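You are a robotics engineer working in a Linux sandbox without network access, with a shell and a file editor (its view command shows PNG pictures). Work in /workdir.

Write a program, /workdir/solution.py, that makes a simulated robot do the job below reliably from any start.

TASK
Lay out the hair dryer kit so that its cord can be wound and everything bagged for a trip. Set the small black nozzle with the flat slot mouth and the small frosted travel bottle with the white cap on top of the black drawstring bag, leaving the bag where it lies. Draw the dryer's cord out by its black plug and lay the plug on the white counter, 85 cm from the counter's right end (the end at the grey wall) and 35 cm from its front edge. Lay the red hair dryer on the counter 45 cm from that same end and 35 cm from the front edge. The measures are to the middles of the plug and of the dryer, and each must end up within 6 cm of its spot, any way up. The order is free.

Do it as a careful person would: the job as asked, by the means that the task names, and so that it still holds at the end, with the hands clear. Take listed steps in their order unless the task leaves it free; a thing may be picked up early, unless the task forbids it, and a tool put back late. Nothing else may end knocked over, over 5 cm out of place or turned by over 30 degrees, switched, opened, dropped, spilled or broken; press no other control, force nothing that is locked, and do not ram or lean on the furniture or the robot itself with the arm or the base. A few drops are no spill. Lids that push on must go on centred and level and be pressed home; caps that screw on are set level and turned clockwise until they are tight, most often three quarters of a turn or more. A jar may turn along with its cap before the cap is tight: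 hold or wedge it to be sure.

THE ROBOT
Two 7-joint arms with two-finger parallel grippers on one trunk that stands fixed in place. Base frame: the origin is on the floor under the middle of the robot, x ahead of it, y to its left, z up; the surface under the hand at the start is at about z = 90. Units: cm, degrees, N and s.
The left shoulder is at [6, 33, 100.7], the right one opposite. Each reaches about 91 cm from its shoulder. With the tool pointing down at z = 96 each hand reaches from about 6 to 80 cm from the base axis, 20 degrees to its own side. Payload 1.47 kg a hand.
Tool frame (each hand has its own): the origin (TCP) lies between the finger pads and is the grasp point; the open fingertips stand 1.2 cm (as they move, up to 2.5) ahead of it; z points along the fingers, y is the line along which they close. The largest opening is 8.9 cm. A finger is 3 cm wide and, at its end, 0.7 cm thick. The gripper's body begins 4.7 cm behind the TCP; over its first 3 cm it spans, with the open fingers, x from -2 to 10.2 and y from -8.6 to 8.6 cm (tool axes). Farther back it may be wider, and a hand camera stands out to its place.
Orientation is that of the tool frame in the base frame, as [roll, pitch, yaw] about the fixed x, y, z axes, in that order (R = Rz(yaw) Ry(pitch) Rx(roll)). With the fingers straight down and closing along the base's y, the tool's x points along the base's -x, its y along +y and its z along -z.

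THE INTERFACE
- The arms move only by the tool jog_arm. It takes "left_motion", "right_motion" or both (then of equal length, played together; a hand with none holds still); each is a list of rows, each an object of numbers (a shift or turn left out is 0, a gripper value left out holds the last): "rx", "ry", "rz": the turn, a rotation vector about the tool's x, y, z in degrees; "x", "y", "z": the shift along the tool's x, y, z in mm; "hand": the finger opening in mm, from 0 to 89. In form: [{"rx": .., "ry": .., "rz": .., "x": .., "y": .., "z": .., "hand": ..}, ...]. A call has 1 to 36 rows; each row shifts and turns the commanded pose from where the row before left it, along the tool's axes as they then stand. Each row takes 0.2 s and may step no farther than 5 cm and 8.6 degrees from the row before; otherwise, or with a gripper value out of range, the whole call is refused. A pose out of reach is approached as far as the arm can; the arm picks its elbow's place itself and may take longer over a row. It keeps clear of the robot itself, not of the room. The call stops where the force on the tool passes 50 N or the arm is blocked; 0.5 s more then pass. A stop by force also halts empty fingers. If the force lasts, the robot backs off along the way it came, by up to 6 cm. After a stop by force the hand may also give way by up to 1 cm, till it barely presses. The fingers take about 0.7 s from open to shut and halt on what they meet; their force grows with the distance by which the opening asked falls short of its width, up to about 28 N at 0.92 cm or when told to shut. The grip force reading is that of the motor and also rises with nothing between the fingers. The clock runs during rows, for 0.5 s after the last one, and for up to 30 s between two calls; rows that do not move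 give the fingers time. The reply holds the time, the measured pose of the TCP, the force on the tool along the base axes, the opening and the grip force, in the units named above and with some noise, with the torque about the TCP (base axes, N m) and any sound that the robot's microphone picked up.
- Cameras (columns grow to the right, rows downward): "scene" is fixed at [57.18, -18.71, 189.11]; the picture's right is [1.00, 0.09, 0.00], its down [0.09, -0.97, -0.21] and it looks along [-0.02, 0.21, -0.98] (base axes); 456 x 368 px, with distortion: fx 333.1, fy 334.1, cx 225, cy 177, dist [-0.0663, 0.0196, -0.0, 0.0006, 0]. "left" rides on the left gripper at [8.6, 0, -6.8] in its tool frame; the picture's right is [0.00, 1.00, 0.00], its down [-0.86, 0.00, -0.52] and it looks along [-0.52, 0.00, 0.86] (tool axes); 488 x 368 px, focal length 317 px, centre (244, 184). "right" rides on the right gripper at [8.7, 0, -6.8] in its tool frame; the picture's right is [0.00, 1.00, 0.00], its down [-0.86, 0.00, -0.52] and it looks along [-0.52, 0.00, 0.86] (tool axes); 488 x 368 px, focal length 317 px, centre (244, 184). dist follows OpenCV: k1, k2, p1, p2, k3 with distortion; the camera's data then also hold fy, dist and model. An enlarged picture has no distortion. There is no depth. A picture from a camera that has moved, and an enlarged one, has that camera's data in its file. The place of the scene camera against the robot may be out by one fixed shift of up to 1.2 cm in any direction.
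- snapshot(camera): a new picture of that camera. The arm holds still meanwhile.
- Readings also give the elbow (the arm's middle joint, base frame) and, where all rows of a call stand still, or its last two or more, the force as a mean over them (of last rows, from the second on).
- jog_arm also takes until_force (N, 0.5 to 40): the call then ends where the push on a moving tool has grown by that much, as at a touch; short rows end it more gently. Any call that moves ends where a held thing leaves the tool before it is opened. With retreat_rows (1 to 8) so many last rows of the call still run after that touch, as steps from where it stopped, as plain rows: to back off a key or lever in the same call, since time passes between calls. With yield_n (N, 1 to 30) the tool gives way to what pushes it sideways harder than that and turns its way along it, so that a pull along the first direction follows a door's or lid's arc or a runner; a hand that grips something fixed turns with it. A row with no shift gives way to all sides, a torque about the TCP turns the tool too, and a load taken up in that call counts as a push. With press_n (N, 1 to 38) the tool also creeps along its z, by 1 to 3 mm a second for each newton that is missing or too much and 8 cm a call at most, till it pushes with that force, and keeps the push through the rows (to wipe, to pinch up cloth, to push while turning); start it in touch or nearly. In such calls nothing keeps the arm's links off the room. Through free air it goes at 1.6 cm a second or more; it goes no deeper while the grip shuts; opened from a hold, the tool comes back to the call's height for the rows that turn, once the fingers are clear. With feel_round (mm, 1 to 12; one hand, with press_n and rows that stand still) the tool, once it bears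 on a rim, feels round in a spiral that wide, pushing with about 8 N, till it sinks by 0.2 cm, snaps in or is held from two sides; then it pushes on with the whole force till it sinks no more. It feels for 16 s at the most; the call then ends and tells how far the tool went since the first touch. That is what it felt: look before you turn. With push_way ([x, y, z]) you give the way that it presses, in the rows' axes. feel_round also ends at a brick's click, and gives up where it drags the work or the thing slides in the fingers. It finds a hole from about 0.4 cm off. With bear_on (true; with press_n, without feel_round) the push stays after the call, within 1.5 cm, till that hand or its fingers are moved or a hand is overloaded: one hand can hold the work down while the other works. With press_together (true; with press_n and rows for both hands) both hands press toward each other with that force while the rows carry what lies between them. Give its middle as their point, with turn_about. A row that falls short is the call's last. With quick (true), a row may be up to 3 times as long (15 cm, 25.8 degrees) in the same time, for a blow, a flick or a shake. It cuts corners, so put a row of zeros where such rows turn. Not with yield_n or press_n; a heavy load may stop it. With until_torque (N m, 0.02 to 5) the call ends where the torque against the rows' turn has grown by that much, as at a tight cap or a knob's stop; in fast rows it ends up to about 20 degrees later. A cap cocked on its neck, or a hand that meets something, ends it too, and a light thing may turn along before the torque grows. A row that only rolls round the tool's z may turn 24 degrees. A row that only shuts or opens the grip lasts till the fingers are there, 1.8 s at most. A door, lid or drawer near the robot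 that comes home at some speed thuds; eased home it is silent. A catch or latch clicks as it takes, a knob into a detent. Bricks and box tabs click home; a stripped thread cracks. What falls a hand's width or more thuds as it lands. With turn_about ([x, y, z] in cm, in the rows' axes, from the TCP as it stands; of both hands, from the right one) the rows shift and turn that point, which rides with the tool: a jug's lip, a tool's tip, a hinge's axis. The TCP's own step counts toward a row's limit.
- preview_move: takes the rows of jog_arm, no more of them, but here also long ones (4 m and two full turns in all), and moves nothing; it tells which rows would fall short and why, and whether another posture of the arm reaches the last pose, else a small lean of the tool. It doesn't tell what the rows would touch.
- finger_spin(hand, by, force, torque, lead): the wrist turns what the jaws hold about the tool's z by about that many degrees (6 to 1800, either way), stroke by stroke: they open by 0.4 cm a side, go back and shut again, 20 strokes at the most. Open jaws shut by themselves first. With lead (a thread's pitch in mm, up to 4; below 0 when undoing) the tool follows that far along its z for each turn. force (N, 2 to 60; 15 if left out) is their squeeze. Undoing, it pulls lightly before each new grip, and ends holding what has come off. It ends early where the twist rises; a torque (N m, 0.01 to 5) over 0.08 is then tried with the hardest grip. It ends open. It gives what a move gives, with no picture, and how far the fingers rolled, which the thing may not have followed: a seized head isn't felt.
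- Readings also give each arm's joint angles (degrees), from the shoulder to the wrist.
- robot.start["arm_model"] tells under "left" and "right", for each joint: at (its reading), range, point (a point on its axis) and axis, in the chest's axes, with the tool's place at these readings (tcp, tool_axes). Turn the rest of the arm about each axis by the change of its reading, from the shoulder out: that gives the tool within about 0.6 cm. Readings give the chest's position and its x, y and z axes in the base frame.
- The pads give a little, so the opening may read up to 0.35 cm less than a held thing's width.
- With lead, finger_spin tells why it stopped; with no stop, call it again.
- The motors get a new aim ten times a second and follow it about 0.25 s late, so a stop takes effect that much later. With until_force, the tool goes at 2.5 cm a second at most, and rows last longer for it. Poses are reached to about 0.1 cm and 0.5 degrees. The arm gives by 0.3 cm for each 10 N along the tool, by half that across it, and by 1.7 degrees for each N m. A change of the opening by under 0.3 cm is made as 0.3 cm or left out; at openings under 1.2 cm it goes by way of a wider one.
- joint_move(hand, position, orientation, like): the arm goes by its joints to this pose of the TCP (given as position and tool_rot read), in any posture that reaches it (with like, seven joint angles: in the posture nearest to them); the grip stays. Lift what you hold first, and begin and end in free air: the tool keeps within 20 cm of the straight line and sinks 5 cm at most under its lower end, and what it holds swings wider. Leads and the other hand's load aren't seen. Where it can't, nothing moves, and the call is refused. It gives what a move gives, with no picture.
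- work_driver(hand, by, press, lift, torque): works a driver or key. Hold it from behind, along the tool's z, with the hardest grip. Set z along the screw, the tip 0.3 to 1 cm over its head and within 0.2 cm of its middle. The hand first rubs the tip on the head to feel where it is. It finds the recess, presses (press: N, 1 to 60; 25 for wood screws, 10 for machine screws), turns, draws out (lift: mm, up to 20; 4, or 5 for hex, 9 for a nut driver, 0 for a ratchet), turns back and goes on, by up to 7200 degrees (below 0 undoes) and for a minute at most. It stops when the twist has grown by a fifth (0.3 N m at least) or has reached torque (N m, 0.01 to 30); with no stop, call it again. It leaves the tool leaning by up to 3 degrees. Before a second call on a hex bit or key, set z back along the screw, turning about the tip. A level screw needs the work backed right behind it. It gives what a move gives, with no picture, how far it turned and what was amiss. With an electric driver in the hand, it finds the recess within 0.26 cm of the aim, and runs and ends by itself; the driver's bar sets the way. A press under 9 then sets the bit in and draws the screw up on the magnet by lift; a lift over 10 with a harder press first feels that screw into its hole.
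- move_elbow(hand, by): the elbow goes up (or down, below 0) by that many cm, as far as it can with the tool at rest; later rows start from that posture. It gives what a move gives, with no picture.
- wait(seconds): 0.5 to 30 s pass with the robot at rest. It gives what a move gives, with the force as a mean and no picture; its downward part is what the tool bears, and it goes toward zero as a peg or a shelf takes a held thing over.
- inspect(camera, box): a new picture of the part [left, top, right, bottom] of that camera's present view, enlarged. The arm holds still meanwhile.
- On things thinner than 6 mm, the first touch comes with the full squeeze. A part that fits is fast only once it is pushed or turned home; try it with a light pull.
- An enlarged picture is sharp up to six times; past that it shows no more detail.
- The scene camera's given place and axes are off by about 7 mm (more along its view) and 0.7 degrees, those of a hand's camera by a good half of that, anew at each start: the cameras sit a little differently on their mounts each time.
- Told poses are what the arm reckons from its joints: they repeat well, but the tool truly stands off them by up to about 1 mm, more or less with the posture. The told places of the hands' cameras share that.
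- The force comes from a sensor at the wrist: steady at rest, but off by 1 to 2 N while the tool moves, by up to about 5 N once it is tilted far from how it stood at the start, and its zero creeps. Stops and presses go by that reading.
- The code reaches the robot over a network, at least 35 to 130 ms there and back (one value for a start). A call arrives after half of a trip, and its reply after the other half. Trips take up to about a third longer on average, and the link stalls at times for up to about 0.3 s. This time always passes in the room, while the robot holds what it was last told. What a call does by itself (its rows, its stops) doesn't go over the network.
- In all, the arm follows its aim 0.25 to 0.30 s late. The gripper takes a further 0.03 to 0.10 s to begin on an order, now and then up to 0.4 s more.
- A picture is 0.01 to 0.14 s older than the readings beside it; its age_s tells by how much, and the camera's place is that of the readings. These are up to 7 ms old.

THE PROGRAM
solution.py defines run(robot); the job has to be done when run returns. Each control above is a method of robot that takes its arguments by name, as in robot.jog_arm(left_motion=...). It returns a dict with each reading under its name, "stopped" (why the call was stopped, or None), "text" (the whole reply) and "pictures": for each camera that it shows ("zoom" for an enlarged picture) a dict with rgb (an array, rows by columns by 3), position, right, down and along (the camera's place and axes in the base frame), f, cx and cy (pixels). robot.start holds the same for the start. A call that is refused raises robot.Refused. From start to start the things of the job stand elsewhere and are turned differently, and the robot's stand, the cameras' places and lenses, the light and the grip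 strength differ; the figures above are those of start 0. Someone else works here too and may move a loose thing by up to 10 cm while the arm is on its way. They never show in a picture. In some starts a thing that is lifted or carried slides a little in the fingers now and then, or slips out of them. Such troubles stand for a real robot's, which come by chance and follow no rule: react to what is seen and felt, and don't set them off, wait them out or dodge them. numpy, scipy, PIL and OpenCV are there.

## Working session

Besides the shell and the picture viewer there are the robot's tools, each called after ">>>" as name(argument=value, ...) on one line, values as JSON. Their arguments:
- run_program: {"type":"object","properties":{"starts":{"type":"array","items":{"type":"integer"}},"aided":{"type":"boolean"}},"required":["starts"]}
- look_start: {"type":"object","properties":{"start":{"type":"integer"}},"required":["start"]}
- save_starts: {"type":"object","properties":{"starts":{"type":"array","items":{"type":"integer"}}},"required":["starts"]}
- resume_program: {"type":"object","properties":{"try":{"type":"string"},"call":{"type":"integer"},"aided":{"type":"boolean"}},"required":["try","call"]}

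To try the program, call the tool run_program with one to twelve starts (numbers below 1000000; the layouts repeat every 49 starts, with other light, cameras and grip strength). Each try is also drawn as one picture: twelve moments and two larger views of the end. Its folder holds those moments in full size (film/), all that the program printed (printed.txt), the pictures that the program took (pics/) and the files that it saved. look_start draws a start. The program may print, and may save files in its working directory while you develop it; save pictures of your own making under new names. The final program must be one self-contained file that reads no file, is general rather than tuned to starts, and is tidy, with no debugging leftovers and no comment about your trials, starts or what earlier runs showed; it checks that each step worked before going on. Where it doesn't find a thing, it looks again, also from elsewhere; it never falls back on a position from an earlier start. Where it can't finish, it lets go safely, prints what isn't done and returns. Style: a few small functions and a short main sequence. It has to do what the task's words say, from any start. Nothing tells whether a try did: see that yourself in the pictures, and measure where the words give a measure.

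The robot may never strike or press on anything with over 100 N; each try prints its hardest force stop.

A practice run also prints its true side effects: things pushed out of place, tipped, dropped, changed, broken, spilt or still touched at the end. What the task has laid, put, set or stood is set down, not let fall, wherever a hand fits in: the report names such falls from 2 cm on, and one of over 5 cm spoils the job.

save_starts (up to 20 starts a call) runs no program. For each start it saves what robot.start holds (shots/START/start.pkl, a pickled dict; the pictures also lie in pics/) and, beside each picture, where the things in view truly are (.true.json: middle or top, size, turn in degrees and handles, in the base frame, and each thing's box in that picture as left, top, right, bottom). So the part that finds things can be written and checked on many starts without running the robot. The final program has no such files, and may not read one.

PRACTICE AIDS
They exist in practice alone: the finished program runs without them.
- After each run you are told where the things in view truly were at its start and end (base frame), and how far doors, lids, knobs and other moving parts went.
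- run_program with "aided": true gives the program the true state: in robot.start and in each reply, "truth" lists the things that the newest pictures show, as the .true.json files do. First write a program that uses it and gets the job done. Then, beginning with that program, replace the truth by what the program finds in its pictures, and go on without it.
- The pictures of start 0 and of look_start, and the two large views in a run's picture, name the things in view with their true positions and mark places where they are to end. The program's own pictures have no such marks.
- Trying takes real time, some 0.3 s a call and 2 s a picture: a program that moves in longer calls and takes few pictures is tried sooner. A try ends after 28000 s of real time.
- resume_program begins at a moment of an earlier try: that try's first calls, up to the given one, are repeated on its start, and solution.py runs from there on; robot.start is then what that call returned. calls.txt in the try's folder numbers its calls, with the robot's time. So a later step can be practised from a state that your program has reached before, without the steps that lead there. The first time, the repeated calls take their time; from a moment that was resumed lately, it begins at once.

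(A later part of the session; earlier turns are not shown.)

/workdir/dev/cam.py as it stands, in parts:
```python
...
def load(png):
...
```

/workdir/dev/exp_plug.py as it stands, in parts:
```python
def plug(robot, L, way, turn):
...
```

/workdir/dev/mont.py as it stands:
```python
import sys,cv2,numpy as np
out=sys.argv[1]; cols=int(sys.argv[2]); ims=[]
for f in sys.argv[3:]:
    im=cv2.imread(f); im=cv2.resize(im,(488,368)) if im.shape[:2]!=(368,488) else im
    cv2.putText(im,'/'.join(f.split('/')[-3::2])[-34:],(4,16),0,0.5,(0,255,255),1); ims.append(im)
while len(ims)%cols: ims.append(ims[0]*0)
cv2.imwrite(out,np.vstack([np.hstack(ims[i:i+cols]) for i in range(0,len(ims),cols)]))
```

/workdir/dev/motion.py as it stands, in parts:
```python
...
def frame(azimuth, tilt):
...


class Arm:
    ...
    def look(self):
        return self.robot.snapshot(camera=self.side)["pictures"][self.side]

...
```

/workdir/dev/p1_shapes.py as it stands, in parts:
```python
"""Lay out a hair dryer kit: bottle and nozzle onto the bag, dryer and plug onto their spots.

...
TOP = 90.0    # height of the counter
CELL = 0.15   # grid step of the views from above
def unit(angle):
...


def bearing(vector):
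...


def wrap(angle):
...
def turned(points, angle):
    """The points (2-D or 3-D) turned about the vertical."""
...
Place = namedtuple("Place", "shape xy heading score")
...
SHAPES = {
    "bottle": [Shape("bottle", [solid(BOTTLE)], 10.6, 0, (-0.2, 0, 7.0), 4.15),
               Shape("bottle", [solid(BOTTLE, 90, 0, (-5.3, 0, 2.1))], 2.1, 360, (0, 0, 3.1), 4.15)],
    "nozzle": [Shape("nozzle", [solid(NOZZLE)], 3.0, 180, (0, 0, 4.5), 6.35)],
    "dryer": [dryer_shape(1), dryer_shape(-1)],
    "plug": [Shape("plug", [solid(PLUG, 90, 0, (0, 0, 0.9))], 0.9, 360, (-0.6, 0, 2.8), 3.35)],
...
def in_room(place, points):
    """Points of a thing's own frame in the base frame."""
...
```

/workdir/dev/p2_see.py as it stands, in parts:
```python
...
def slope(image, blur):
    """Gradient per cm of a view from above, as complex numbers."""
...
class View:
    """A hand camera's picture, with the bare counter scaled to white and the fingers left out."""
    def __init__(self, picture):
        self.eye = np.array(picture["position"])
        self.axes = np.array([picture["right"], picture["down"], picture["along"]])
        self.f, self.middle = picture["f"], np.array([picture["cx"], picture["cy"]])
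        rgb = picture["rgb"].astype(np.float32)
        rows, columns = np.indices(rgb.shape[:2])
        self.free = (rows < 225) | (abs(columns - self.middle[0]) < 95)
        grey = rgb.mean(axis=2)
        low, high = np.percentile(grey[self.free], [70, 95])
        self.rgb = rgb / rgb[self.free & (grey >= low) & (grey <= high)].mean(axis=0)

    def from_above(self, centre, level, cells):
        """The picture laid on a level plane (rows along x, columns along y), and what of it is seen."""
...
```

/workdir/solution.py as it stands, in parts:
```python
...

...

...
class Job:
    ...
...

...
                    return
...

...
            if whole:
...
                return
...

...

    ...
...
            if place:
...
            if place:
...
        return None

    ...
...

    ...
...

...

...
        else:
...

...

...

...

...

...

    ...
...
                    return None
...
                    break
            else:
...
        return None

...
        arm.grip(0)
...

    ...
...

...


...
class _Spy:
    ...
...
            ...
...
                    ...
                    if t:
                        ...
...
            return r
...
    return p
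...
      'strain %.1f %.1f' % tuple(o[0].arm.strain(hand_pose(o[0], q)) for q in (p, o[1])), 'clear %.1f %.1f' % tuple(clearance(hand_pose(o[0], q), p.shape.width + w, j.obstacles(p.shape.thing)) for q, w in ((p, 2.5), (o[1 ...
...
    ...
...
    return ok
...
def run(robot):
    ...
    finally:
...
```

```bash
cd /workdir; python3 - <<'E'
s=open('dev/p2_see.py').read()
s+='''def find_corner(views, centre):
    """The counter's front right corner and its turn: the long straight edges on which the views agree."""
    cells = int(32 / CELL)
    fields = []
    for view in views:
        image, seen = view.from_above(centre, 0, cells)
        edges = (slope(np.log(image + 0.1), 0.2) ** 2).mean(axis=2)
        fields.append(seen * edges / (abs(edges) + 0.02))
    best = (0, None, None)
    for angle in np.arange(-12, 12.1, 0.5):
        straighten = cv2.getRotationMatrix2D((cells, cells), -angle, 1)
        across = [cv2.warpAffine((f * np.exp(-2j * np.radians(angle))).real, straighten, f.shape) for f in fields]
        front = np.min([np.maximum(a, 0).sum(axis=1) for a in across], axis=0) * CELL
        end = np.min([np.maximum(-a, 0).sum(axis=0) for a in across], axis=0) * CELL
        front, end = (cv2.GaussianBlur(p, (0, 0), 2).ravel() for p in (front, end))
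        if min(front.max(), end.max()) > 10 and front.max() + end.max() > best[0]:
            offset = (np.array([front.argmax(), end.argmax()]) - cells) * CELL
            best = (front.max() + end.max(), centre + turned(offset, angle), angle)
    return best[1:]


def find_bag(view, centre):
    """The outline of the largest broad black patch, if any, and whether all of it is in the picture."""
    cells = int(36 / CELL)
    image, seen = view.from_above(centre, 0.5, cells)
    black = (seen & (image.max(axis=2) < 0.3)).astype(np.uint8)
    disc = cv2.getStructuringElement(cv2.MORPH_ELLIPSE, (int(7 / CELL) | 1,) * 2)
    contours = cv2.findContours(cv2.morphologyEx(black, cv2.MORPH_OPEN, disc), cv2.RETR_EXTERNAL, cv2.CHAIN_APPROX_NONE)[0]
    contour = max(contours, key=cv2.contourArea, default=None)
    if contour is None or cv2.contourArea(contour) * CELL ** 2 < 120:
        return None, False
    cut = cv2.erode(seen.astype(np.uint8), np.ones((5, 5)))[contour[:, 0, 1], contour[:, 0, 0]] == 0
    outline = centre + (cv2.convexHull(contour)[:, 0, ::-1] - cells) * CELL
    return outline.astype(np.float32), cut.mean() < 0.03 and cv2.contourArea(contour) * CELL ** 2 > 250


def depth_inside(outline, xy):
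    return cv2.pointPolygonTest(outline, tuple(map(float, xy)), True)


'''
open('dev/p2_see.py','w').write(s)
E
cat > dev/p3_move.py <<'E'
# ---------------------------------------------------------------- moving

OPEN = 8.8       # widest opening
SAFE_Z = 115.0   # the hand swings freely above this height
Pose = namedtuple("Pose", "position azimuth tilt")


def tool_axes(azimuth, tilt):
    """Fingers down but tilted towards the azimuth, closing level, with the camera on the upper side."""
    return Rotation.from_euler("xyz", [180, -tilt, azimuth], degrees=True).as_matrix()


def backed(pose, distance):
    """The pose drawn back along the fingers."""
    return pose._replace(position=pose.position - distance * tool_axes(*pose[1:])[:, 2])


def raised(pose, height):
    return pose._replace(position=pose.position + (0, 0, height))


class Arm:
    def __init__(self, robot, side):
        self.robot, self.side = robot, side
        self.sign = 1 if side == "left" else -1
        self.shoulder = np.array([6, 33 * self.sign, 100.7])
        self.parked = False
        self.read(robot.start)

    def read(self, reply):
        """Take in a reply; true if the call ran to its end."""
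        self.position = np.array(reply[self.side + "_position"], float)
        self.rotation = Rotation.from_euler("xyz", reply[self.side + "_tool_rot"], degrees=True)
        self.opening = reply[self.side + "_opening"]
        return not reply["stopped"]

    def jog(self, rows, **options):
        self.parked = False
        return all(self.read(self.robot.jog_arm(**{self.side + "_motion": rows[i:i + 36]}, **options))
                   for i in range(0, len(rows), 36))

    def line(self, position, rotation, step, **options):
        turn = (self.rotation.inv() * rotation).as_rotvec(degrees=True)
        shift = position - self.position
        count = int(max(np.linalg.norm(shift) / step, np.linalg.norm(turn) / min(2 * step + 1, 8))) + 1
        rows = []
        for i in range(count):
            axes = self.rotation * Rotation.from_rotvec(turn * i / count, degrees=True)
            values = np.r_[turn, 10 * axes.inv().apply(shift)] / count
            rows.append(dict(zip(("rx", "ry", "rz", "x", "y", "z"), values.tolist())))
        return self.jog(rows, **options)

    def move(self, pose, step=3.0, **options):
        """Go straight to the pose, by step cm a row; false if something stopped the hand."""
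        return self.line(pose.position, Rotation.from_matrix(tool_axes(*pose[1:])), step, **options)

    def shift(self, by, step=2.0, **options):
        return self.line(self.position + by, self.rotation, step, **options)

    def grip(self, opening):
        self.jog([{"hand": 10 * min(opening, OPEN)}] * 2)

    def travel(self, pose):
        """Take the empty hand up, over in a plain elbow-up posture, and down to the pose."""
        if self.position[2] < SAFE_Z - 1:
            self.shift((0, 0, SAFE_Z - self.position[2]), 3.0)
        if self.opening < OPEN - 0.3:
            self.grip(OPEN)
        over = raised(pose, max(0, SAFE_Z - pose.position[2]))
        way = bearing(pose.position - self.shoulder)
        posture = [-self.sign * way, -10, 0, 110, 0, 95 - pose.tilt, self.sign * wrap(pose.azimuth - way)]
        self.parked = False
        try:
            self.read(self.robot.joint_move(hand=self.side, position=over.position.tolist(),
                                            orientation=[180.0, -float(pose.tilt), float(wrap(pose.azimuth))],
                                            like=[float(angle) for angle in posture]))
        except self.robot.Refused:
            self.move(over)
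        if np.linalg.norm(self.position - pose.position) > 0.5:
            self.move(pose)

    def look(self):
        return View(self.robot.snapshot(camera=self.side)["pictures"][self.side])

    def lookout(self, aim, height):
        """The pose in which the camera looks at aim from about that height, as nearly from above as it can."""
        way, distance = bearing(aim - self.shoulder[:2]), np.linalg.norm(aim - self.shoulder[:2])
        out = np.clip(distance, 36, 92 - 0.6 * height)
        tilt = 31 + np.degrees(np.arctan2(distance - out, height))
        eye = np.r_[self.shoulder[:2] + out * unit(way), TOP + height]
        return Pose(eye - tool_axes(way, tilt) @ (8.6, 0, -6.8), way, tilt)

    def park(self):
        if not self.parked:
            self.travel(self.lookout(self.shoulder[:2] + (20, 4 * self.sign), 44))
            self.parked = True

    def strain(self, pose):
        """How ill a pose suits the arm: a little for a twisted wrist, much at the ends of its reach."""
        fingers = tool_axes(*pose[1:])[:, 2]
        wrist = pose.position - 24.7 * fingers - self.shoulder
        along = wrist @ fingers
        span = np.hypot(np.linalg.norm(wrist - along * fingers) - 7.6, along)
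        twist = abs(wrap(pose.azimuth - bearing(pose.position - self.shoulder)))
        return 3 * max(0, span - 61) + max(0, 21 - span) + (twist / 70) ** 2 + max(0, twist - 140)


def clearance(pose, opening, points):
    """The gap between the gripper, at that opening, and the nearest of the points."""
    x, y, z = ((points - pose.position) @ tool_axes(*pose[1:])).T
    half_width = opening / 2 + np.interp(z, [-4.7, -1.5, 2.5], [4.2, 1.5, 0.7])
    fingers = np.max([abs(x) - 1.5, abs(y) - half_width, z - 2.5], axis=0)
    body = np.max([-2 - x, x - 10.2, abs(y) - 8.6, z + 4.7], axis=0)
    return np.minimum(fingers, body).min(initial=99)


E
cat > dev/p4_task.py <<'E'
# ---------------------------------------------------------------- the job

SPOTS = {"dryer": (35, 45), "plug": (35, 85)}   # from the counter's front edge and from its right end
SURE = {"bottle": 0.38, "nozzle": 0.55, "dryer": 0.4, "plug": 0.6}   # least score of a sighting
LIFT = 2.5   # loads are carried this low, so that one that slips comes to no harm

# A way to hold a thing: the hand's azimuth is the thing's heading plus twist.
Hold = namedtuple("Hold", "arm tilt twist")


class Unfinished(Exception):
    pass


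def hand_pose(hold, place):
    return Pose(in_room(place, place.shape.grip), place.heading + hold.twist, hold.tilt)


def radius(shape):
    return max(np.hypot(rings[..., 0], rings[..., 1]).max() for rings in shape.rings)


def tiles(centre, reach):
    return [np.add(centre, offset) for offset in product(range(-reach, reach + 1, 16), repeat=2)]


class Job:
    def __init__(self, robot):
        self.robot = robot
        self.left, self.right = Arm(robot, "left"), Arm(robot, "right")
        self.places = {}   # where each thing was last seen or put
        self.corner = self.turn = self.bag = None

    # ---- finding

    def clear_for(self, arm):
        (self.right if arm is self.left else self.left).park()

    def look_at(self, aim, height=44):
        arm = self.left if aim[1] > -6 else self.right
        self.clear_for(arm)
        arm.travel(arm.lookout(np.array(aim, float), height))
        return arm.look()

    def on_counter(self, from_front, from_end):
        return self.corner + turned(np.array([from_front, from_end], float), self.turn)

    def sweep(self, first):
        """Aims for the camera that cover the work area twice over, the nearest to first coming first."""
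        aims = [self.on_counter(*spot) for spot in product((14, 32, 50), (26, 48, 70, 92))]
        return sorted(aims, key=lambda aim: np.linalg.norm(aim - first))

    def survey_counter(self):
        views = [self.look_at((26, -37))]
        for aim in (38, -31), (20, -24), (50, -38):
            views.append(self.look_at(aim))
            for other in views[:-1]:
                self.corner, self.turn = find_corner([other, views[-1]], np.array([30.0, -40.0]))
                if self.corner is not None:
                    return
        raise Unfinished("the counter's edges were not found")

    def survey_bag(self):
        for aim in self.sweep(self.on_counter(55, 62)):
            outline, whole = find_bag(self.look_at(aim), aim)
            if outline is not None and not whole:
                aim = outline.mean(axis=0)
                outline, whole = find_bag(self.look_at(aim, 48), aim)
            if whole:
                self.bag = outline
                return
        raise Unfinished("the bag was not found")

    def sight(self, view, thing, centres):
        """Where the view shows the thing, or None. On the black bag the nozzle has only faint edges."""
        place = locate(view, thing, centres)
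        if place.score < SURE[thing] and thing == "nozzle":
            centres = [c for c in centres if depth_inside(self.bag, c) > 0]
            place = locate(view, thing, centres, faint=True) if centres else place
            return place if place.score > 0.3 and depth_inside(self.bag, place.xy) > 0 else None
        return place if place.score >= SURE[thing] else None

    def look_closely(self, thing, xy):
        place = self.sight(self.look_at(xy, 32), thing, [xy])
        if place:
            self.places[thing] = place
        return place

    def find(self, thing, near):
        """Look where the thing last was, then all over the counter. A far sighting is checked from close by."""
        if thing in self.places:
            near = self.places[thing].xy
            place = self.look_closely(thing, near)
            if place:
                return place
        for aim in self.sweep(near):
            place = self.sight(self.look_at(aim), thing, tiles(aim, 16))
            place = place and self.look_closely(thing, place.xy)
            if place:
                return place
        self.places.pop(thing, None)
        return None

    # ---- planning

    def obstacles(self, thing):
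        """Points all over the other things that stand up from the counter."""
        points = [in_room(place, np.linspace(rings[:-1], rings[1:], 4).reshape(-1, 3)[::2])
                  for name, place in self.places.items() if name not in (thing, "plug") for rings in place.shape.rings]
        return np.vstack(points + [np.zeros((1, 3))])

    def in_place(self, place):
        thing = place.shape.thing
        if thing in SPOTS:
            return np.linalg.norm(place.xy - self.on_counter(*SPOTS[thing])) < 3.2
        return depth_inside(self.bag, place.xy) > 3.2

    def spot_on_bag(self, place):
        """The bottle goes behind the bag's middle and the nozzle before it, clear of the edges and each other."""
        moments = cv2.moments(self.bag)
        middle = np.array([moments["m10"], moments["m01"]]) / moments["m00"]
        wish = middle + turned(np.array([2.2 if place.shape.thing == "bottle" else -4.3, 1.0]), self.turn)
        points, room = self.obstacles(place.shape.thing)[:, :2], radius(place.shape) + 1.2

        def cost(xy):
            gaps = depth_inside(self.bag, xy), np.linalg.norm(points - xy, axis=1).min()
            return np.linalg.norm(xy - wish) + 5 * sum(max(0, room - gap) for gap in gaps)
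        return min((wish + offset for offset in product(np.arange(-10, 10.1, 0.5), repeat=2)), key=cost)

    def goals(self, place):
        """The places to which the thing may go. Dryer and plug turn so that the cord is left slack."""
        thing = place.shape.thing
        if thing not in SPOTS:
            spot = self.spot_on_bag(place)
            return [place._replace(xy=spot, heading=place.heading + turn) for turn in range(-170, 171, 10)]
        spot = self.on_counter(*SPOTS[thing])
        if thing == "dryer":
            turn = np.clip(wrap(bearing(self.on_counter(*SPOTS["plug"]) - spot) + 15 - place.heading), -45, 45)
        else:
            turn = np.clip(wrap(bearing(self.on_counter(*SPOTS["dryer"]) - spot) + 62 - place.heading), -120, 120)
        return [place._replace(xy=spot, heading=place.heading + turn)]

    def plan(self, place):
        """The hold and the goal that best suit the arm's reach and keep the gripper off the other things."""
        shape, goals, points = place.shape, self.goals(place), self.obstacles(place.shape.thing)

        def cost(hold, where, opening):
            pose = hand_pose(hold, where)
            return hold.arm.strain(pose) + 4 * max(0, 1.5 - clearance(pose, opening, points))

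        options = []
        tilts = (0, 15) if shape.thing in SPOTS else (35, 45)
        twists = [0] if shape.thing == "dryer" else range(0, 360, 180 if shape.period else 15)
        for hold in map(Hold._make, product((self.left, self.right), tilts, twists)):
            start = cost(hold, place, shape.width + 2.5) + hold.tilt / 15
            end, index = min((cost(hold, goal, shape.width + 1.4) + abs(goal.heading - place.heading) / 200, i)
                             for i, goal in enumerate(goals))
            options.append((start + end, hold, goals[index]))
        return min(options, key=lambda option: option[0])[1:]

    def route(self, hold, place, goal):
        """The stations of a low carry: round what stands in the way, or past the spot for the plug."""
        if place.shape.thing == "plug":
            return [goal._replace(xy=goal.xy + turned(np.array([-3.5, 16.0]), self.turn)), goal]
        points = self.obstacles(place.shape.thing)

        def cost(via):
            stations = np.array([[*p.xy, p.heading] for p in (place, via, goal)])
            total = np.linalg.norm(np.diff(stations[:, :2], axis=0), axis=1).sum()
            total += np.linalg.norm(via.xy - (place.xy + goal.xy) / 2) / 20
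            for *xy, heading in np.linspace(stations[:-1], stations[1:], 12).reshape(-1, 3):
                pose = raised(hand_pose(hold, Place(place.shape, xy, heading, 0)), LIFT)
                gaps = (clearance(pose, place.shape.width, points),
                        np.linalg.norm(points[:, :2] - xy, axis=1).min() - radius(place.shape))
                total += 3 * sum(max(0, 2 - gap) for gap in gaps) + hold.arm.strain(pose) / 3
            return total
        offsets = product(range(-15, 16, 5), repeat=2)
        return [min((goal._replace(xy=(place.xy + goal.xy) / 2 + offset) for offset in offsets), key=cost), goal]

    # ---- handling

    def close_in(self, place):
        """Bring the open hand up to the thing, looking at each stage; gives hold, place and goal, or None."""
        thing = place.shape.thing
        stages = (16, 11) if thing == "dryer" else (13, 6.5)
        for attempt in range(4):
            hold, goal = self.plan(place)
            self.clear_for(hold.arm)
            hold.arm.travel(backed(hand_pose(hold, place), stages[0]))
            for stage in stages:
                if stage != stages[0]:
                    hold.arm.move(backed(hand_pose(hold, place), stage), 2.0)
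                before, place = place, self.sight(hold.arm.look(), thing, [place.xy])
                if place is None:
                    return None
                period = place.shape.period or 1
                change = (place.heading - before.heading + period / 2) % period - period / 2
                place = self.places[thing] = place._replace(heading=before.heading + change)
                if place.shape is not before.shape or np.linalg.norm(place.xy - before.xy) > 1.5 or abs(change) > 20:
                    break
            else:
                return hold, place, goal
        return None

    def pick(self, hold, place):
        """Close on the thing and lift it; true if the fingers then hold something of its width."""
        arm, pose, width = hold.arm, hand_pose(hold, place), place.shape.width
        arm.grip(width + (1.9 if place.shape.thing == "plug" else 3.0))
        arm.move(backed(pose, 5.5), 2.0)
        arm.move(pose, 1.0, until_force=5)
        if np.linalg.norm(arm.position - pose.position) > 0.7:
            return False
        arm.grip(0)
        return abs(arm.opening - width) < 0.7 and arm.move(raised(pose, LIFT), 1.0) and abs(arm.opening - width) < 0.7

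    def carry(self, hold, stations):
        arm = hold.arm
        return all(arm.move(raised(hand_pose(hold, station), LIFT), 2.0) and arm.opening > station.shape.width - 1
                   for station in stations)

    def set_down(self, arm, shape):
        """Lower whatever the hand holds till it bears, let go and draw back."""
        if arm.opening > 0.5:
            drop = arm.position[2] - (TOP + shape.grip[2] - 0.4)
            arm.shift((0, 0, -max(drop, 0.1)), 0.4, until_force=6 if shape.thing == "dryer" else 3)
            arm.grip(max(arm.opening, shape.width) + 1.4)
        arm.shift(arm.rotation.apply((0, 0, -9)), 1.5)

    def bring(self, thing, near):
        """Get one thing to its goal. True once it has been seen there."""
        for attempt in range(9):
            place = self.find(thing, near)
            if place is None or self.in_place(place):
                return place is not None
            approach = self.close_in(place) if attempt < 8 else None
            if approach:
                hold, place, goal = approach
                if self.pick(hold, place):
                    self.carry(hold, self.route(hold, place, goal))
                    self.places[thing] = goal._replace(xy=goal.xy + (hold.arm.position - hand_pose(hold, goal).position)[:2])
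                self.set_down(hold.arm, place.shape)
        return False


def run(robot):
    job = Job(robot)
    job.survey_counter()
    job.survey_bag()
    near = {"dryer": job.on_counter(35, 35), "nozzle": job.on_counter(32, 68), "bottle": job.on_counter(32, 72), "plug": job.on_counter(14, 62)}
    for thing in ("dryer", "nozzle"):
        job.find(thing, near[thing])
    for turn in range(2):
        done = {thing: job.bring(thing, near[thing]) for thing in ("bottle", "nozzle", "dryer", "plug")}
        print(done)
    job.left.park()
    job.right.park()
E
cat > dev/p9_log.py <<'E'


# ======== development logging ========
import json as _json, time as _time
_NAME = {'bottle': 'travel bottle', 'nozzle': 'concentrator nozzle', 'dryer': 'hair dryer', 'plug': 'hair dryer plug'}
_OFF = {'bottle': 0, 'nozzle': -90, 'dryer': -7, 'plug': -90}
_S = {'T': {}, 'last': {}, 't': 0, 'n': 0, 'log': []}
def _r(v): return np.round(np.array(v, float), 1).tolist()
class _Spy:
    def __init__(s, robot): s.r = robot; s.start = robot.start; s.Refused = robot.Refused
    def __getattr__(s, name):
        def call(**k):
            try: r = getattr(s.r, name)(**k)
            except s.r.Refused as e:
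                print('!! refused', name, str(e)[:200]); raise
            _S['t'] = r.get('time_s', _S['t']); _S['n'] += 1
            if r['stopped'] and 'as was asked' not in r['stopped']: print('!! stop @%d' % _S['n'], r['stopped'][:150])
            for line in r['text'].split('\n'):
                if 'sound' in line or 'short' in line or 'reach' in line: print('!! @%d' % _S['n'], line[:200])
            if name == 'snapshot':
                _S['T'] = {t['name']: t for t in r.get('truth', [])}
                _S['log'].append({'call': _S['n'], 'eye': list(map(float, r['pictures'][k['camera']]['position'])), 'truth': r.get('truth', [])})
                for th, n in _NAME.items():
                    t = _S['T'].get(n)
                    if t:
                        o = _S['last'].get(th)
                        if o is None or np.linalg.norm(np.subtract(o['centre'], t['centre'])) > 0.7 or abs(o['tilt'] - t['tilt']) > 5:
                            print('   true @%d' % _S['n'], th, t['centre'], t['yaw'], t['tilt']); _S['last'][th] = t
            return r
        return call
def _wrap(cls, name, show):
    f = getattr(cls, name)
    def g(self, *a, **k):
        out = f(self, *a, **k); show(self, out, *a, **k); return out
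    setattr(cls, name, g)
_locate = locate
def locate(view, thing, centres, *a, **k):
    p = _locate(view, thing, centres, *a, **k); t = _S['T'].get(_NAME[thing]); per = p.shape.period or 1
    err = ' err %.1f dh %d' % (np.linalg.norm(p.xy - t['centre'][:2]), (p.heading - t['yaw'] - _OFF[thing] + per / 2) % per - per / 2) if t else ''
    print('  see @%d h%d n%d' % (_S['n'], view.eye[2] - 90, len(centres)), thing, k or '', [s is p.shape for s in SHAPES[thing]].index(True), _r(p.xy), int(p.heading), 'score %.2f' % p.score + err)
    return p
_wrap(Job, 'survey_counter', lambda j, o: print('counter', _r(j.corner), j.turn))
_wrap(Job, 'survey_bag', lambda j, o: print('bag', _r(j.bag.min(0)), _r(j.bag.max(0)), int(cv2.contourArea(j.bag))))
_wrap(Job, 'plan', lambda j, o, p: print('plan', p.shape.thing, o[0].arm.side, 'tilt', o[0].tilt, 'az', int(wrap(p.heading + o[0].twist)), '->', _r(o[1].xy), int(wrap(o[1].heading + o[0].twist)),
      'strain %.1f %.1f' % tuple(o[0].arm.strain(hand_pose(o[0], q)) for q in (p, o[1])), 'clear %.1f %.1f' % tuple(clearance(hand_pose(o[0], q), p.shape.width + w, j.obstacles(p.shape.thing)) for q, w in ((p, 2.5), (o[1], 1.4)))))
_wrap(Job, 'pick', lambda j, o, h, p: print('pick @%d' % _S['n'], p.shape.thing, o, 'opening', h.arm.opening, _r(h.arm.position)))
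def _carried(j, o, h, st, *a):
    print('carry @%d' % _S['n'], o, [_r(s.xy) for s in st], 'opening', h.arm.opening, _r(h.arm.position))
    if 'truth' in j.robot.start: h.arm.look()
_wrap(Job, 'carry', _carried)
_grip = Arm.grip
def _g(self, opening):
    if 0.5 < self.opening < opening < OPEN: print('  release at', _r(self.position), 'from', self.opening)
    return _grip(self, opening)
Arm.grip = _g
_move = Arm.move
def _m(self, pose, *a, **k):
    ok = _move(self, pose, *a, **k); e = np.linalg.norm(self.position - pose.position)
    ang = np.degrees((self.rotation.inv() * Rotation.from_matrix(tool_axes(*pose[1:]))).magnitude())
    if e > 0.5 or ang > 2: print('!! short @%d' % _S['n'], self.side, _r(pose.position), int(pose.azimuth), int(pose.tilt), 'by %.1f cm %.1f deg' % (e, ang), k)
    return ok
Arm.move = _m
_run = run
def run(robot):
    t0 = _time.process_time()
    try: _run(_Spy(robot))
    finally:
        _json.dump(_S['log'], open('truthlog.json', 'w')); print('cpu %.0f s' % (_time.process_time() - t0))
E
cat > dev/build.sh <<'E'
cd /workdir; cat dev/p1_shapes.py dev/p2_see.py dev/p3_move.py dev/p4_task.py > solution.py
if [ "$1" = log ]; then cat dev/p9_log.py >> solution.py; fi
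if [ -n "$2" ]; then cat "$2" >> solution.py; fi
python3 -c "import ast;ast.parse(open('solution.py').read())"
E
sh dev/build.sh log; python3 - <<'E'
exec(open('/workdir/dev/p1_shapes.py').read()+open('/workdir/dev/p2_see.py').read()+open('/workdir/dev/p3_move.py').read())
import sys; sys.path.insert(0,'/workdir/dev')
from motion import frame
from cam import load
print(abs(frame(20,35)-tool_axes(20,35)).max())
d='/workdir/runs/004_start0/pics/'
v=[View(load(d+f)) for f in ('003_right.png','007_right.png')]
print(find_corner([v[1],v[1]],np.array([30.,-40])))
# turned copy of the world
p=load(d+'007_right.png')
for k in ('position','right','down','along'): p[k]=turned(p[k],6)
print(find_corner([View(p)]*2,np.array([30.,-40])), turned(np.array([14.6,-55.3]),6))
o,w=find_bag(View(load(d+'019_left.png')),np.array([70.,5])); print(o.min(0),o.max(0),w,cv2.contourArea(o))
E
```

```text
1.3877787807814457e-16
(array([ 14.55, -55.15]), np.float64(0.0))
(array([ 20.24650706, -53.39288526]), np.float64(6.0)) [ 20.30044369 -53.47094525]
[ 64.3 -14.2] [84.7  17.75] False 530.2575028914252
```

>>> run_program(starts=[1,43,32], aided=true)

```text
start 1: the program ran to its end; ended at 400 s after 285 calls; force stops 0; side effects: none; picture: runs/010_start1/film.png
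truly, at the start (base frame, cm): concentrator nozzle middle [40.8, 13.4, 92.8], turned -81.0 degrees; drawstring bag middle [75.2, 0.2, 91.2], its own corners [[63.8, 16.1, 90.1], [72.9, -11.4, 91.5], [75.8, -11.9, 92.0], [82.2, 15.0, 94.6]], 58% lying open; travel bottle middle [28.1, 13.9, 95.1], turned 140.0 degrees; hair dryer plug middle [27.6, 6.0, 90.9], turned 92.0 degrees; white counter top [49.0, 11.0, 90.0], turned -90.0 degrees; hair dryer middle [50.0, -23.6, 92.1], turned 130.0 degrees; lid middle [28.1, 13.9, 99.8], turned 140.0 degrees; hair dryer cord middle [34.1, -11.6, 90.5]; hair dryer switch middle [52.0, -20.1, 94.2], slid to 0.0 (shut 0.0, open 2.2)
truly, at the end (base frame, cm): concentrator nozzle middle [71.6, 4.1, 92.9], turned -92.0 degrees; drawstring bag middle [73.3, -1.0, 91.1], its own corners [[58.5, 10.1, 90.2], [72.9, -11.4, 91.5], [75.8, -11.9, 92.0], [80.6, 16.0, 91.7]], 60% lying open; travel bottle middle [76.1, 3.0, 95.3], turned 137.0 degrees; hair dryer plug middle [50.5, 29.8, 90.9], turned 63.0 degrees; white counter top [49.0, 11.0, 90.0], turned -90.0 degrees; hair dryer middle [50.8, -17.4, 92.1], turned 101.0 degrees
truly, parts that move: hair dryer switch slides from 0 (shut) to 22 (open) mm: 0 at the start, 0 to 0 on the way, 0 at the end
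ning 3.37 [50.2, 29.8, 95.3]
   true @193 dryer [50.8, -17.4, 92.1] 101.0 98
   true @193 plug [50.4, 29.8, 93.2] 64.0 101
  release at [50.2, 29.8, 92.8] from 3.37
   true @201 plug [50.5, 29.8, 90.9] 63.0 93
  see @201 h32 n1 plug  0 [50.8, 29.7] 333 score 0.85 err 0.4 dh 0
{'bottle': True, 'nozzle': True, 'dryer': False, 'plug': True}
  see @205 h32 n1 bottle  0 [75.9, 2.7] -6 score 0.63 err 0.4 dh 0
  see @209 h31 n1 nozzle  0 [73.9, -0.9] 12 score 0.46 err 5.5 dh 14
  see @209 h31 n1 nozzle {'faint': True} 0 [71.4, 3.8] 0 score 0.48 err 0.4 dh 2
  see @214 h32 n1 dryer  0 [52.0, -17.4] 96 score 0.49 err 1.2 dh 2
plan dryer right tilt 0 az 96 -> [50.8, -10.5] 105 strain 1.2 1.2 clear 7.3 9.4
  see @218 h26 n1 dryer  0 [52.6, -16.5] 90 score 0.38 err 1.9 dh -4
  see @222 h32 n1 dryer  0 [52.1, -17.4] 96 score 0.49 err 1.3 dh 2
plan dryer right tilt 0 az 96 -> [50.8, -10.5] 105 strain 1.2 1.2 clear 7.3 9.4
  see @226 h26 n1 dryer  0 [52.5, -16.5] 90 score 0.38 err 1.9 dh -4
  see @230 h32 n1 dryer  0 [52.1, -17.3] 96 score 0.47 err 1.3 dh 2
plan dryer right tilt 0 az 96 -> [50.8, -10.5] 105 strain 1.2 1.2 clear 7.2 9.4
  see @234 h26 n1 dryer  0 [52.4, -16.6] 90 score 0.38 err 1.8 dh -4
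  see @238 h32 n1 dryer  0 [52.1, -17.3] 96 score 0.48 err 1.3 dh 2
plan dryer right tilt 0 az 96 -> [50.8, -10.5] 105 strain 1.2 1.2 clear 7.2 9.4
  see @242 h26 n1 dryer  0 [52.4, -16.4] 93 score 0.38 err 1.9 dh -1
  see @246 h32 n1 dryer  0 [52.1, -17.3] 96 score 0.48 err 1.3 dh 2
plan dryer right tilt 0 az 96 -> [50.8, -10.5] 105 strain 1.2 1.2 clear 7.2 9.4
  see @250 h26 n1 dryer  0 [52.4, -16.4] 93 score 0.38 err 1.9 dh -1
  see @254 h32 n1 dryer  0 [52.1, -17.3] 96 score 0.47 err 1.3 dh 2
plan dryer right tilt 0 az 96 -> [50.8, -10.5] 105 strain 1.2 1.2 clear 7.2 9.4
  see @258 h26 n1 dryer  0 [52.4, -16.4] 93 score 0.39 err 1.9 dh -1
  see @262 h32 n1 dryer  0 [52.1, -17.3] 96 score 0.48 err 1.3 dh 2
plan dryer right tilt 0 az 96 -> [50.8, -10.5] 105 strain 1.2 1.2 clear 7.2 9.4
  see @266 h26 n1 dryer  0 [52.8, -16.4] 90 score 0.38 err 2.3 dh -4
  see @270 h32 n1 dryer  0 [52.1, -17.3] 96 score 0.48 err 1.3 dh 2
plan dryer right tilt 0 az 96 -> [50.8, -10.5] 105 strain 1.2 1.2 clear 7.2 9.4
  see @274 h26 n1 dryer  0 [52.8, -16.4] 90 score 0.38 err 2.3 dh -4
  see @278 h32 n1 dryer  0 [52.1, -17.3] 96 score 0.48 err 1.3 dh 2
  see @283 h31 n1 plug  0 [50.8, 29.7] 333 score 0.85 err 0.4 dh 0
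{'bottle': True, 'nozzle': True, 'dryer': False, 'plug': True}
cpu 38 s

start 43: the program ran to its end; ended at 203 s after 151 calls; force stops 0; side effects: none; picture: runs/010_start43/film.png
truly, at the start (base frame, cm): concentrator nozzle middle [62.1, 13.2, 92.8], turned 8.0 degrees; drawstring bag middle [80.2, 0.2, 91.2], its own corners [[68.8, 16.1, 90.1], [77.9, -11.5, 91.5], [80.8, -12.0, 92.0], [87.2, 15.0, 94.6]], 58% lying open; travel bottle middle [60.8, 6.5, 95.1], turned 9.0 degrees; hair dryer plug middle [32.6, 6.0, 90.9], turned 92.0 degrees; white counter top [54.0, 11.0, 90.0], turned -90.0 degrees; hair dryer middle [55.0, -23.6, 92.1], turned 130.0 degrees; hair dryer cord middle [39.1, -11.6, 90.5]; lid middle [60.8, 6.5, 99.8], turned 9.0 degrees; hair dryer switch middle [57.0, -20.1, 94.2], slid to 0.0 (shut 0.0, open 2.2)
truly, at the end (base frame, cm): concentrator nozzle middle [76.1, 3.8, 92.9], turned 72.0 degrees; drawstring bag middle [79.9, 1.7, 91.2], its own corners [[70.6, 18.9, 90.0], [76.4, -9.3, 91.5], [79.3, -9.9, 92.0], [86.6, 15.2, 94.3]], 56% lying open; travel bottle middle [83.2, 4.4, 95.3], turned 23.0 degrees; hair dryer plug middle [55.0, 30.7, 90.9], turned 62.0 degrees; white counter top [54.0, 11.0, 90.0], turned -90.0 degrees; hair dryer middle [54.6, -9.9, 92.1], turned 116.0 degrees
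truly, parts that move: hair dryer switch slides from 0 (shut) to 22 (open) mm: 0 at the start, 0 to 0 on the way, 0 at the end; outlet switch turns from -12 (shut) to 12 (open) degrees: -12 at the start, -12 to -12 on the way, -12 at the end; fan wheel turns from 0 (shut) to 360 (open) degrees: 0.9 at the start, 0.9 to 0.9 on the way, 0.9 at the end
31 n1 nozzle  0 [62.3, 13.0] 99 score 0.77 err 0.2 dh 1
plan nozzle left tilt 35 az -81 -> [76.4, 4.2] -21 strain 0.8 0.0 clear 8.7 1.6
  see @57 h25 n1 nozzle  0 [62.1, 13.2] 99 score 0.74 err 0.0 dh 1
  see @59 h20 n1 nozzle  0 [62.0, 13.2] 96 score 0.75 err 0.1 dh -2
pick @64 nozzle True opening 6.31 [62.0, 13.2, 96.9]
carry @66 True [[69.2, 8.7], [76.4, 4.2]] opening 6.31 [76.4, 4.1, 97.0]
   true @67 nozzle [76.4, 4.1, 95.3] 71.0 0
  release at [76.4, 4.1, 94.6] from 6.31
   true @75 nozzle [76.1, 3.8, 92.9] 72.0 0
  see @75 h31 n1 nozzle  0 [73.1, 6.4] 177 score 0.42 err 4.0 dh 15
  see @75 h31 n1 nozzle {'faint': True} 0 [76.1, 3.7] 165 score 0.54 err 0.1 dh 3
  see @80 h32 n1 dryer  0 [55.4, -23.3] 123 score 0.47 err 0.5 dh 0
plan dryer right tilt 0 az 123 -> [55.0, -10.0] 105 strain 2.4 1.3 clear 17.6 9.6
  see @84 h26 n1 dryer  0 [55.2, -23.6] 120 score 0.45 err 0.2 dh -3
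  see @86 h21 n1 dryer  0 [55.2, -23.6] 120 score 0.43 err 0.2 dh -3
pick @91 dryer True opening 3.56 [57.3, -20.3, 96.0]
carry @93 True [[55.1, -11.8], [55.0, -10.0]] opening 3.56 [57.8, -7.4, 96.0]
   true @94 dryer [54.7, -9.9, 94.7] 115.0 98
   true @94 plug [30.7, 8.9, 90.9] 123.0 93
  release at [57.8, -7.4, 93.5] from 3.56
   true @102 dryer [54.7, -10.0, 92.3] 116.0 98
  see @102 h32 n1 dryer  0 [55.1, -9.8] 108 score 0.45 err 0.4 dh -1
  see @106 h43 n9 plug  0 [31.4, 8.9] 36 score 0.79 err 0.7 dh 2
  see @109 h31 n1 plug  0 [31.1, 8.9] 33 score 0.82 err 0.4 dh -1
plan plug left tilt 0 az 33 -> [55.0, 30.0] -28 strain 1.2 0.1 clear 14.1 18.7
  see @113 h22 n1 plug  0 [31.3, 9.0] 33 score 0.81 err 0.6 dh -1
  see @115 h15 n1 plug  0 [31.1, 8.9] 33 score 0.83 err 0.4 dh -1
pick @120 plug True opening 3.36 [30.6, 8.6, 95.3]
carry @122 True [[51.4, 46.0], [55.0, 30.0]] opening 3.36 [54.4, 30.2, 95.4]
   true @123 plug [54.7, 30.1, 93.4] 66.0 93
  release at [54.4, 30.2, 92.8] from 3.36
   true @131 plug [55.0, 30.7, 90.9] 62.0 93
  see @131 h31 n1 plug  0 [55.5, 30.4] 330 score 0.81 err 0.6 dh -2
{'bottle': True, 'nozzle': True, 'dryer': True, 'plug': True}
  see @135 h31 n1 bottle  0 [83.3, 4.2] -3 score 0.61 err 0.2 dh 0
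  see @139 h32 n1 nozzle  0 [73.2, 6.7] 0 score 0.44 err 4.1 dh 18
  see @139 h32 n1 nozzle {'faint': True} 0 [76.1, 3.7] 162 score 0.54 err 0.1 dh 0
  see @144 h32 n1 dryer  0 [55.1, -9.5] 111 score 0.46 err 0.6 dh 2
  see @149 h31 n1 plug  0 [55.5, 30.4] 330 score 0.79 err 0.6 dh -2
{'bottle': True, 'nozzle': True, 'dryer': True, 'plug': True}
cpu 16 s

start 32: the program ran to its end; ended at 226 s after 153 calls; force stops 0; side effects: none; picture: runs/010_start32/film.png
truly, at the start (base frame, cm): concentrator nozzle middle [64.1, 9.4, 92.8], turned -18.0 degrees; drawstring bag middle [85.2, 0.2, 91.2], its own corners [[73.8, 16.1, 90.1], [82.9, -11.5, 91.5], [85.8, -12.0, 92.0], [92.2, 15.0, 94.6]], 58% lying open; travel bottle middle [59.4, 20.3, 95.1], turned -34.0 degrees; hair dryer plug middle [37.6, 6.0, 90.9], turned 92.0 degrees; white counter top [59.0, 11.0, 90.0], turned -90.0 degrees; hair dryer middle [60.0, -23.6, 92.1], turned 130.0 degrees; hair dryer cord middle [44.1, -11.6, 90.5]; lid middle [59.4, 20.3, 99.8], turned -34.0 degrees; hair dryer switch middle [62.0, -20.1, 94.2], slid to 0.0 (shut 0.0, open 2.2)
truly, at the end (base frame, cm): concentrator nozzle middle [80.5, 4.1, 92.9], turned -65.0 degrees; drawstring bag middle [85.9, -1.0, 91.4], its own corners [[76.1, 7.3, 90.2], [83.1, -11.6, 91.5], [86.0, -12.1, 92.0], [91.4, 14.8, 94.0]], 47% lying open; travel bottle middle [88.0, 3.5, 95.3], turned -39.0 degrees; hair dryer plug middle [59.6, 30.9, 90.9], turned 61.0 degrees; white counter top [59.0, 11.0, 90.0], turned -90.0 degrees; hair dryer middle [59.6, -10.1, 92.2], turned 117.0 degrees
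truly, parts that move: hair dryer switch slides from 0 (shut) to 22 (open) mm: 0 at the start, 0 to 0 on the way, 0 at the end; fan wheel turns from 0 (shut) to 360 (open) degrees: -0.3 at the start, -0.3 to -0.3 on the way, -0.3 at the end
see @58 h24 n1 nozzle  0 [64.2, 9.5] 72 score 0.79 err 0.2 dh 0
  see @60 h20 n1 nozzle  0 [64.4, 9.4] 72 score 0.72 err 0.3 dh 0
pick @65 nozzle True opening 6.32 [64.4, 9.4, 97.0]
carry @67 True [[67.7, 6.6], [81.0, 3.9]] opening 6.32 [81.0, 4.0, 97.0]
   true @68 nozzle [80.9, 3.9, 95.3] -68.0 1
  release at [81.0, 4.0, 94.6] from 6.32
   true @77 nozzle [80.5, 4.1, 92.9] -65.0 0
  see @77 h32 n1 nozzle  0 [79.6, -4.1] 153 score 0.44 err 8.2 dh -52
  see @77 h32 n1 nozzle {'faint': True} 0 [80.2, 3.9] 21 score 0.49 err 0.4 dh -4
  see @82 h32 n1 dryer  0 [60.3, -23.5] 123 score 0.48 err 0.3 dh 0
plan dryer right tilt 0 az 123 -> [59.8, -9.7] 105 strain 2.5 1.3 clear 17.4 9.0
  see @86 h26 n1 dryer  0 [60.0, -23.4] 120 score 0.44 err 0.2 dh -3
  see @88 h21 n1 dryer  0 [60.1, -23.4] 120 score 0.42 err 0.3 dh -3
pick @93 dryer True opening 3.56 [62.1, -20.1, 95.9]
carry @95 True [[59.9, -11.6], [59.8, -9.7]] opening 3.56 [62.6, -7.1, 95.8]
   true @96 dryer [59.6, -9.9, 94.5] 116.0 98
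   true @96 plug [35.5, 9.0, 90.9] 122.0 93
  release at [62.6, -7.1, 93.4] from 3.56
!! @100 right hand out of reach, approached as far as the arm can: row 4 (row 4: the arm is stretched; short by 1.5 cm and 0.0 degrees)
   true @104 dryer [59.7, -10.1, 92.2] 116.0 98
  see @104 h32 n1 dryer  0 [60.2, -9.7] 111 score 0.46 err 0.6 dh 2
  see @108 h43 n9 plug  0 [35.4, 8.8] 30 score 0.81 err 0.3 dh -3
  see @111 h31 n1 plug  0 [35.6, 9.1] 30 score 0.82 err 0.1 dh -3
plan plug left tilt 0 az 30 -> [59.4, 30.3] -27 strain 1.0 0.1 clear 13.5 18.6
  see @115 h22 n1 plug  0 [35.9, 8.8] 30 score 0.80 err 0.5 dh -3
  see @117 h15 n1 plug  0 [35.7, 8.8] 30 score 0.79 err 0.4 dh -3
pick @122 plug True opening 3.35 [35.2, 8.5, 95.3]
carry @124 True [[55.8, 46.2], [59.4, 30.3]] opening 3.35 [58.8, 30.7, 95.3]
   true @125 plug [59.4, 30.3, 93.3] 67.0 92
  release at [58.8, 30.6, 92.9] from 3.35
   true @133 plug [59.6, 30.9, 90.9] 61.0 93
  see @133 h31 n1 plug  0 [59.7, 30.4] 330 score 0.83 err 0.5 dh -1
{'bottle': True, 'nozzle': True, 'dryer': True, 'plug': True}
  see @137 h31 n1 bottle  0 [87.9, 3.1] -9 score 0.44 err 0.4 dh 0
  see @141 h32 n1 nozzle  0 [79.9, -1.7] 129 score 0.43 err 5.8 dh -76
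  see @141 h32 n1 nozzle {'faint': True} 0 [80.4, 3.7] 24 score 0.54 err 0.4 dh -1
  see @146 h32 n1 dryer  0 [60.1, -9.9] 111 score 0.46 err 0.5 dh 1
  see @151 h31 n1 plug  0 [59.7, 30.4] 330 score 0.82 err 0.5 dh -1
{'bottle': True, 'nozzle': True, 'dryer': True, 'plug': True}
cpu 16 s
```

```bash
cd /workdir; for s in 1 32; do python3 - $s <<'E'
import json,sys
L=json.load(open(f'/workdir/runs/010_start{sys.argv[1]}/truthlog.json')); last=None
for e in L:
    T={t['name']:t for t in e['truth']}
    if 'drawstring bag' in T:
        b=T['drawstring bag']; k=(b['centre'],b['own_corners'][0],b['top_z'],T.get('travel bottle',{}).get('centre'))
        if k[:3]!=last: print(e['call'],k)
        last=k[:3]
E
done; grep -E "^(carry|pick|  release|!!)" runs/010_start1/printed.txt | head -12 | cut -c1-150; ls runs/010_start32/pics | grep png | tr '\n' ' '; cat runs/010_start32/pics/*_left.json | tail -c 200
```

```text
3 ([75.2, 0.2, 91.2], [63.8, 16.1, 90.1], 94.6, [28.1, 13.9, 95.1])
49 ([75.2, 0.2, 91.2], [63.8, 16.1, 90.2], 94.5, [77.9, 3.8, 95.3])
75 ([73.3, -1.0, 91.1], [58.5, 10.1, 90.2], 94.5, [76.1, 3.0, 95.3])
3 ([85.2, 0.2, 91.2], [73.8, 16.1, 90.1], 94.6, [59.4, 20.3, 95.1])
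49 ([85.2, 0.2, 91.2], [73.8, 16.1, 90.2], 94.5, [87.8, 3.8, 95.3])
77 ([85.9, -1.0, 91.4], [76.1, 7.3, 90.2], 94.5, [88.0, 3.5, 95.3])
pick @38 bottle True opening 4.11 [27.9, 13.8, 99.5]
carry @40 True [[42.9, 3.9], [77.8, 3.9]] opening 4.11 [77.6, 4.0, 99.4]
  release at [77.6, 3.9, 97.2] from 4.11
pick @64 nozzle True opening 6.32 [40.7, 13.3, 97.0]
carry @66 True [[56.0, 8.6], [71.3, 3.9]] opening 6.32 [71.4, 3.9, 97.0]
  release at [71.4, 4.0, 94.7] from 6.32
pick @190 plug True opening 3.37 [27.4, 5.9, 95.3]
carry @192 True [[47.2, 45.6], [50.8, 29.6]] opening 3.37 [50.2, 29.8, 95.3]
  release at [50.2, 29.8, 92.8] from 3.37
000_left.png 000_right.png 000_scene.png 004_right.png 006_right.png 010_left.png 013_right.png 017_right.png 022_left.png 025_left.png 029_left.png 032_left.png 037_left.png 039_left.png 050_left.png 060_left.png 065_left.png 071_right.png 073_right.png 084_right.png 095_left.png 101_right.png 106_right.png 108_right.png 117_right.png 127_right.png 131_left.png 135_left.png 139_left.png 141_left.png 151_left.png 160_left.png 164_left.png 169_left.png 174_right.png 180_left.png 14}{"position": [59.75, 30.34, 121.98], "right": [-0.0479, -0.9989, 0.0033], "down": [-0.9989, 0.0479, 0.0029], "along": [-0.0031, -0.0031, -1.0], "f": 316.7, "cx": 244.0, "cy": 184.0, "age_s": 0.033}
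```

```bash
cd /workdir; d=runs/010_start32/pics; python3 dev/mont.py pics/m.png 4 $d/060_left.png $d/084_right.png $d/095_left.png $d/108_right.png; python3 - <<'E'
import cv2,numpy as np
im=cv2.imread('/workdir/pics/m.png'); cv2.imwrite('/workdir/pics/m.png',(255*(im/255)**0.6).astype('u1'))
E
sed -n 42,80p runs/010_start32/calls.txt | tr '\n' ';'
```

```text
42 63.0 s jog_arm;43 64.3 s jog_arm;44 66.3 s jog_arm;45 67.8 s jog_arm;46 69.2 s jog_arm;47 71.6 s joint_move;48 72.7 s jog_arm;49 72.8 s snapshot;50 74.1 s jog_arm;51 75.6 s joint_move;52 76.7 s jog_arm;53 76.8 s snapshot;54 78.1 s jog_arm;55 80.1 s joint_move;56 82.2 s joint_move;57 83.6 s jog_arm;58 83.8 s snapshot;59 85.3 s jog_arm;60 85.5 s snapshot;61 86.6 s jog_arm;62 87.5 s jog_arm;63 90.4 s jog_arm;64 92.3 s jog_arm;65 93.6 s jog_arm;66 96.7 s jog_arm;67 98.9 s jog_arm;68 99.1 s snapshot;69 101.7 s jog_arm;70 103.0 s jog_arm;71 105.2 s jog_arm;72 106.8 s jog_arm;73 108.1 s jog_arm;74 111.1 s joint_move;75 113.2 s joint_move;76 114.3 s jog_arm;77 114.5 s snapshot;78 115.7 s jog_arm;79 118.0 s joint_move;80 120.7 s joint_move;
```

View /workdir/pics/m.png

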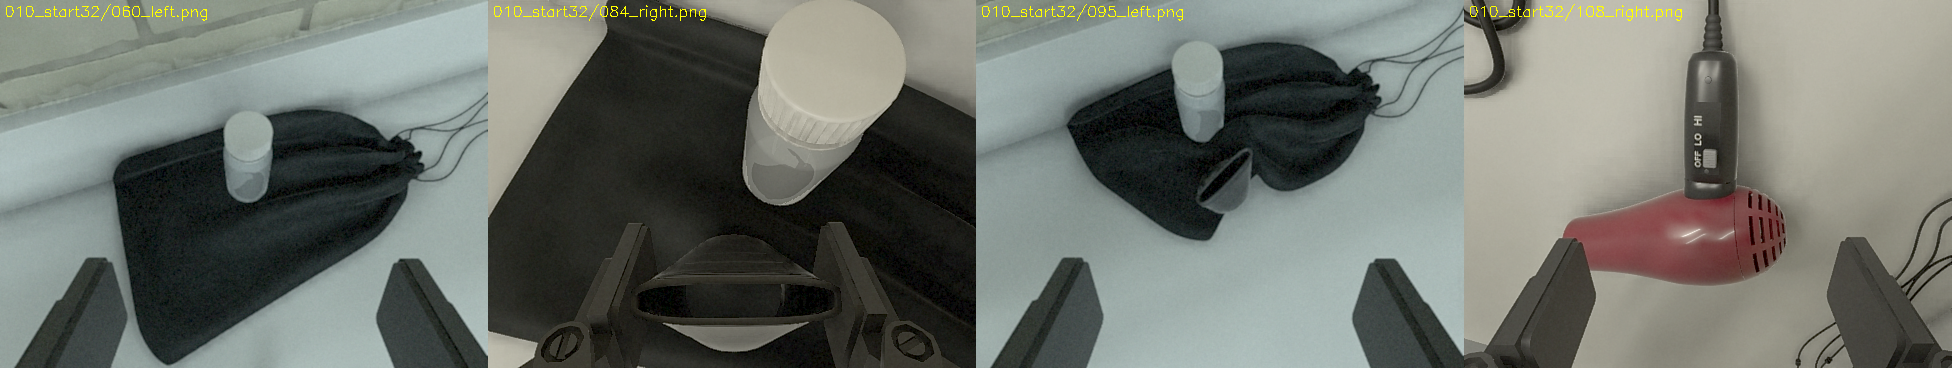

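```bash
cd /workdir; cat > dev/x1.py <<'E'

def run(robot):
    a = Arm(robot, "right")
    def show(tag):
        r = robot.snapshot(camera="right"); T = {t["name"]: t for t in r["truth"]}
        b, n = T["drawstring bag"], T.get("concentrator nozzle", {})
        print(tag, a.position[2], r["right_contact_force"], b["centre"], b["own_corners"][0], n.get("centre"), n.get("tilt"), T.get("travel bottle", {}).get("centre"))
    show("start")
    for z in (95.9, 95.5, 95.2, 95.0, 94.85, 94.7):
        a.shift((0, 0, z - a.position[2]), 0.4); show("down")
    robot.wait(seconds=2); show("wait")
    a.shift((0, 0, -0.5), 0.4, until_force=3); show("touch")
    robot.wait(seconds=2); show("wait")
    a.grip(7.7); show("open")
    a.shift(a.rotation.apply((0, 0, -9)), 1.5); show("back")
    robot.wait(seconds=5); show("wait")
E
sh dev/build.sh no dev/x1.py
```

```text
(no output)
```

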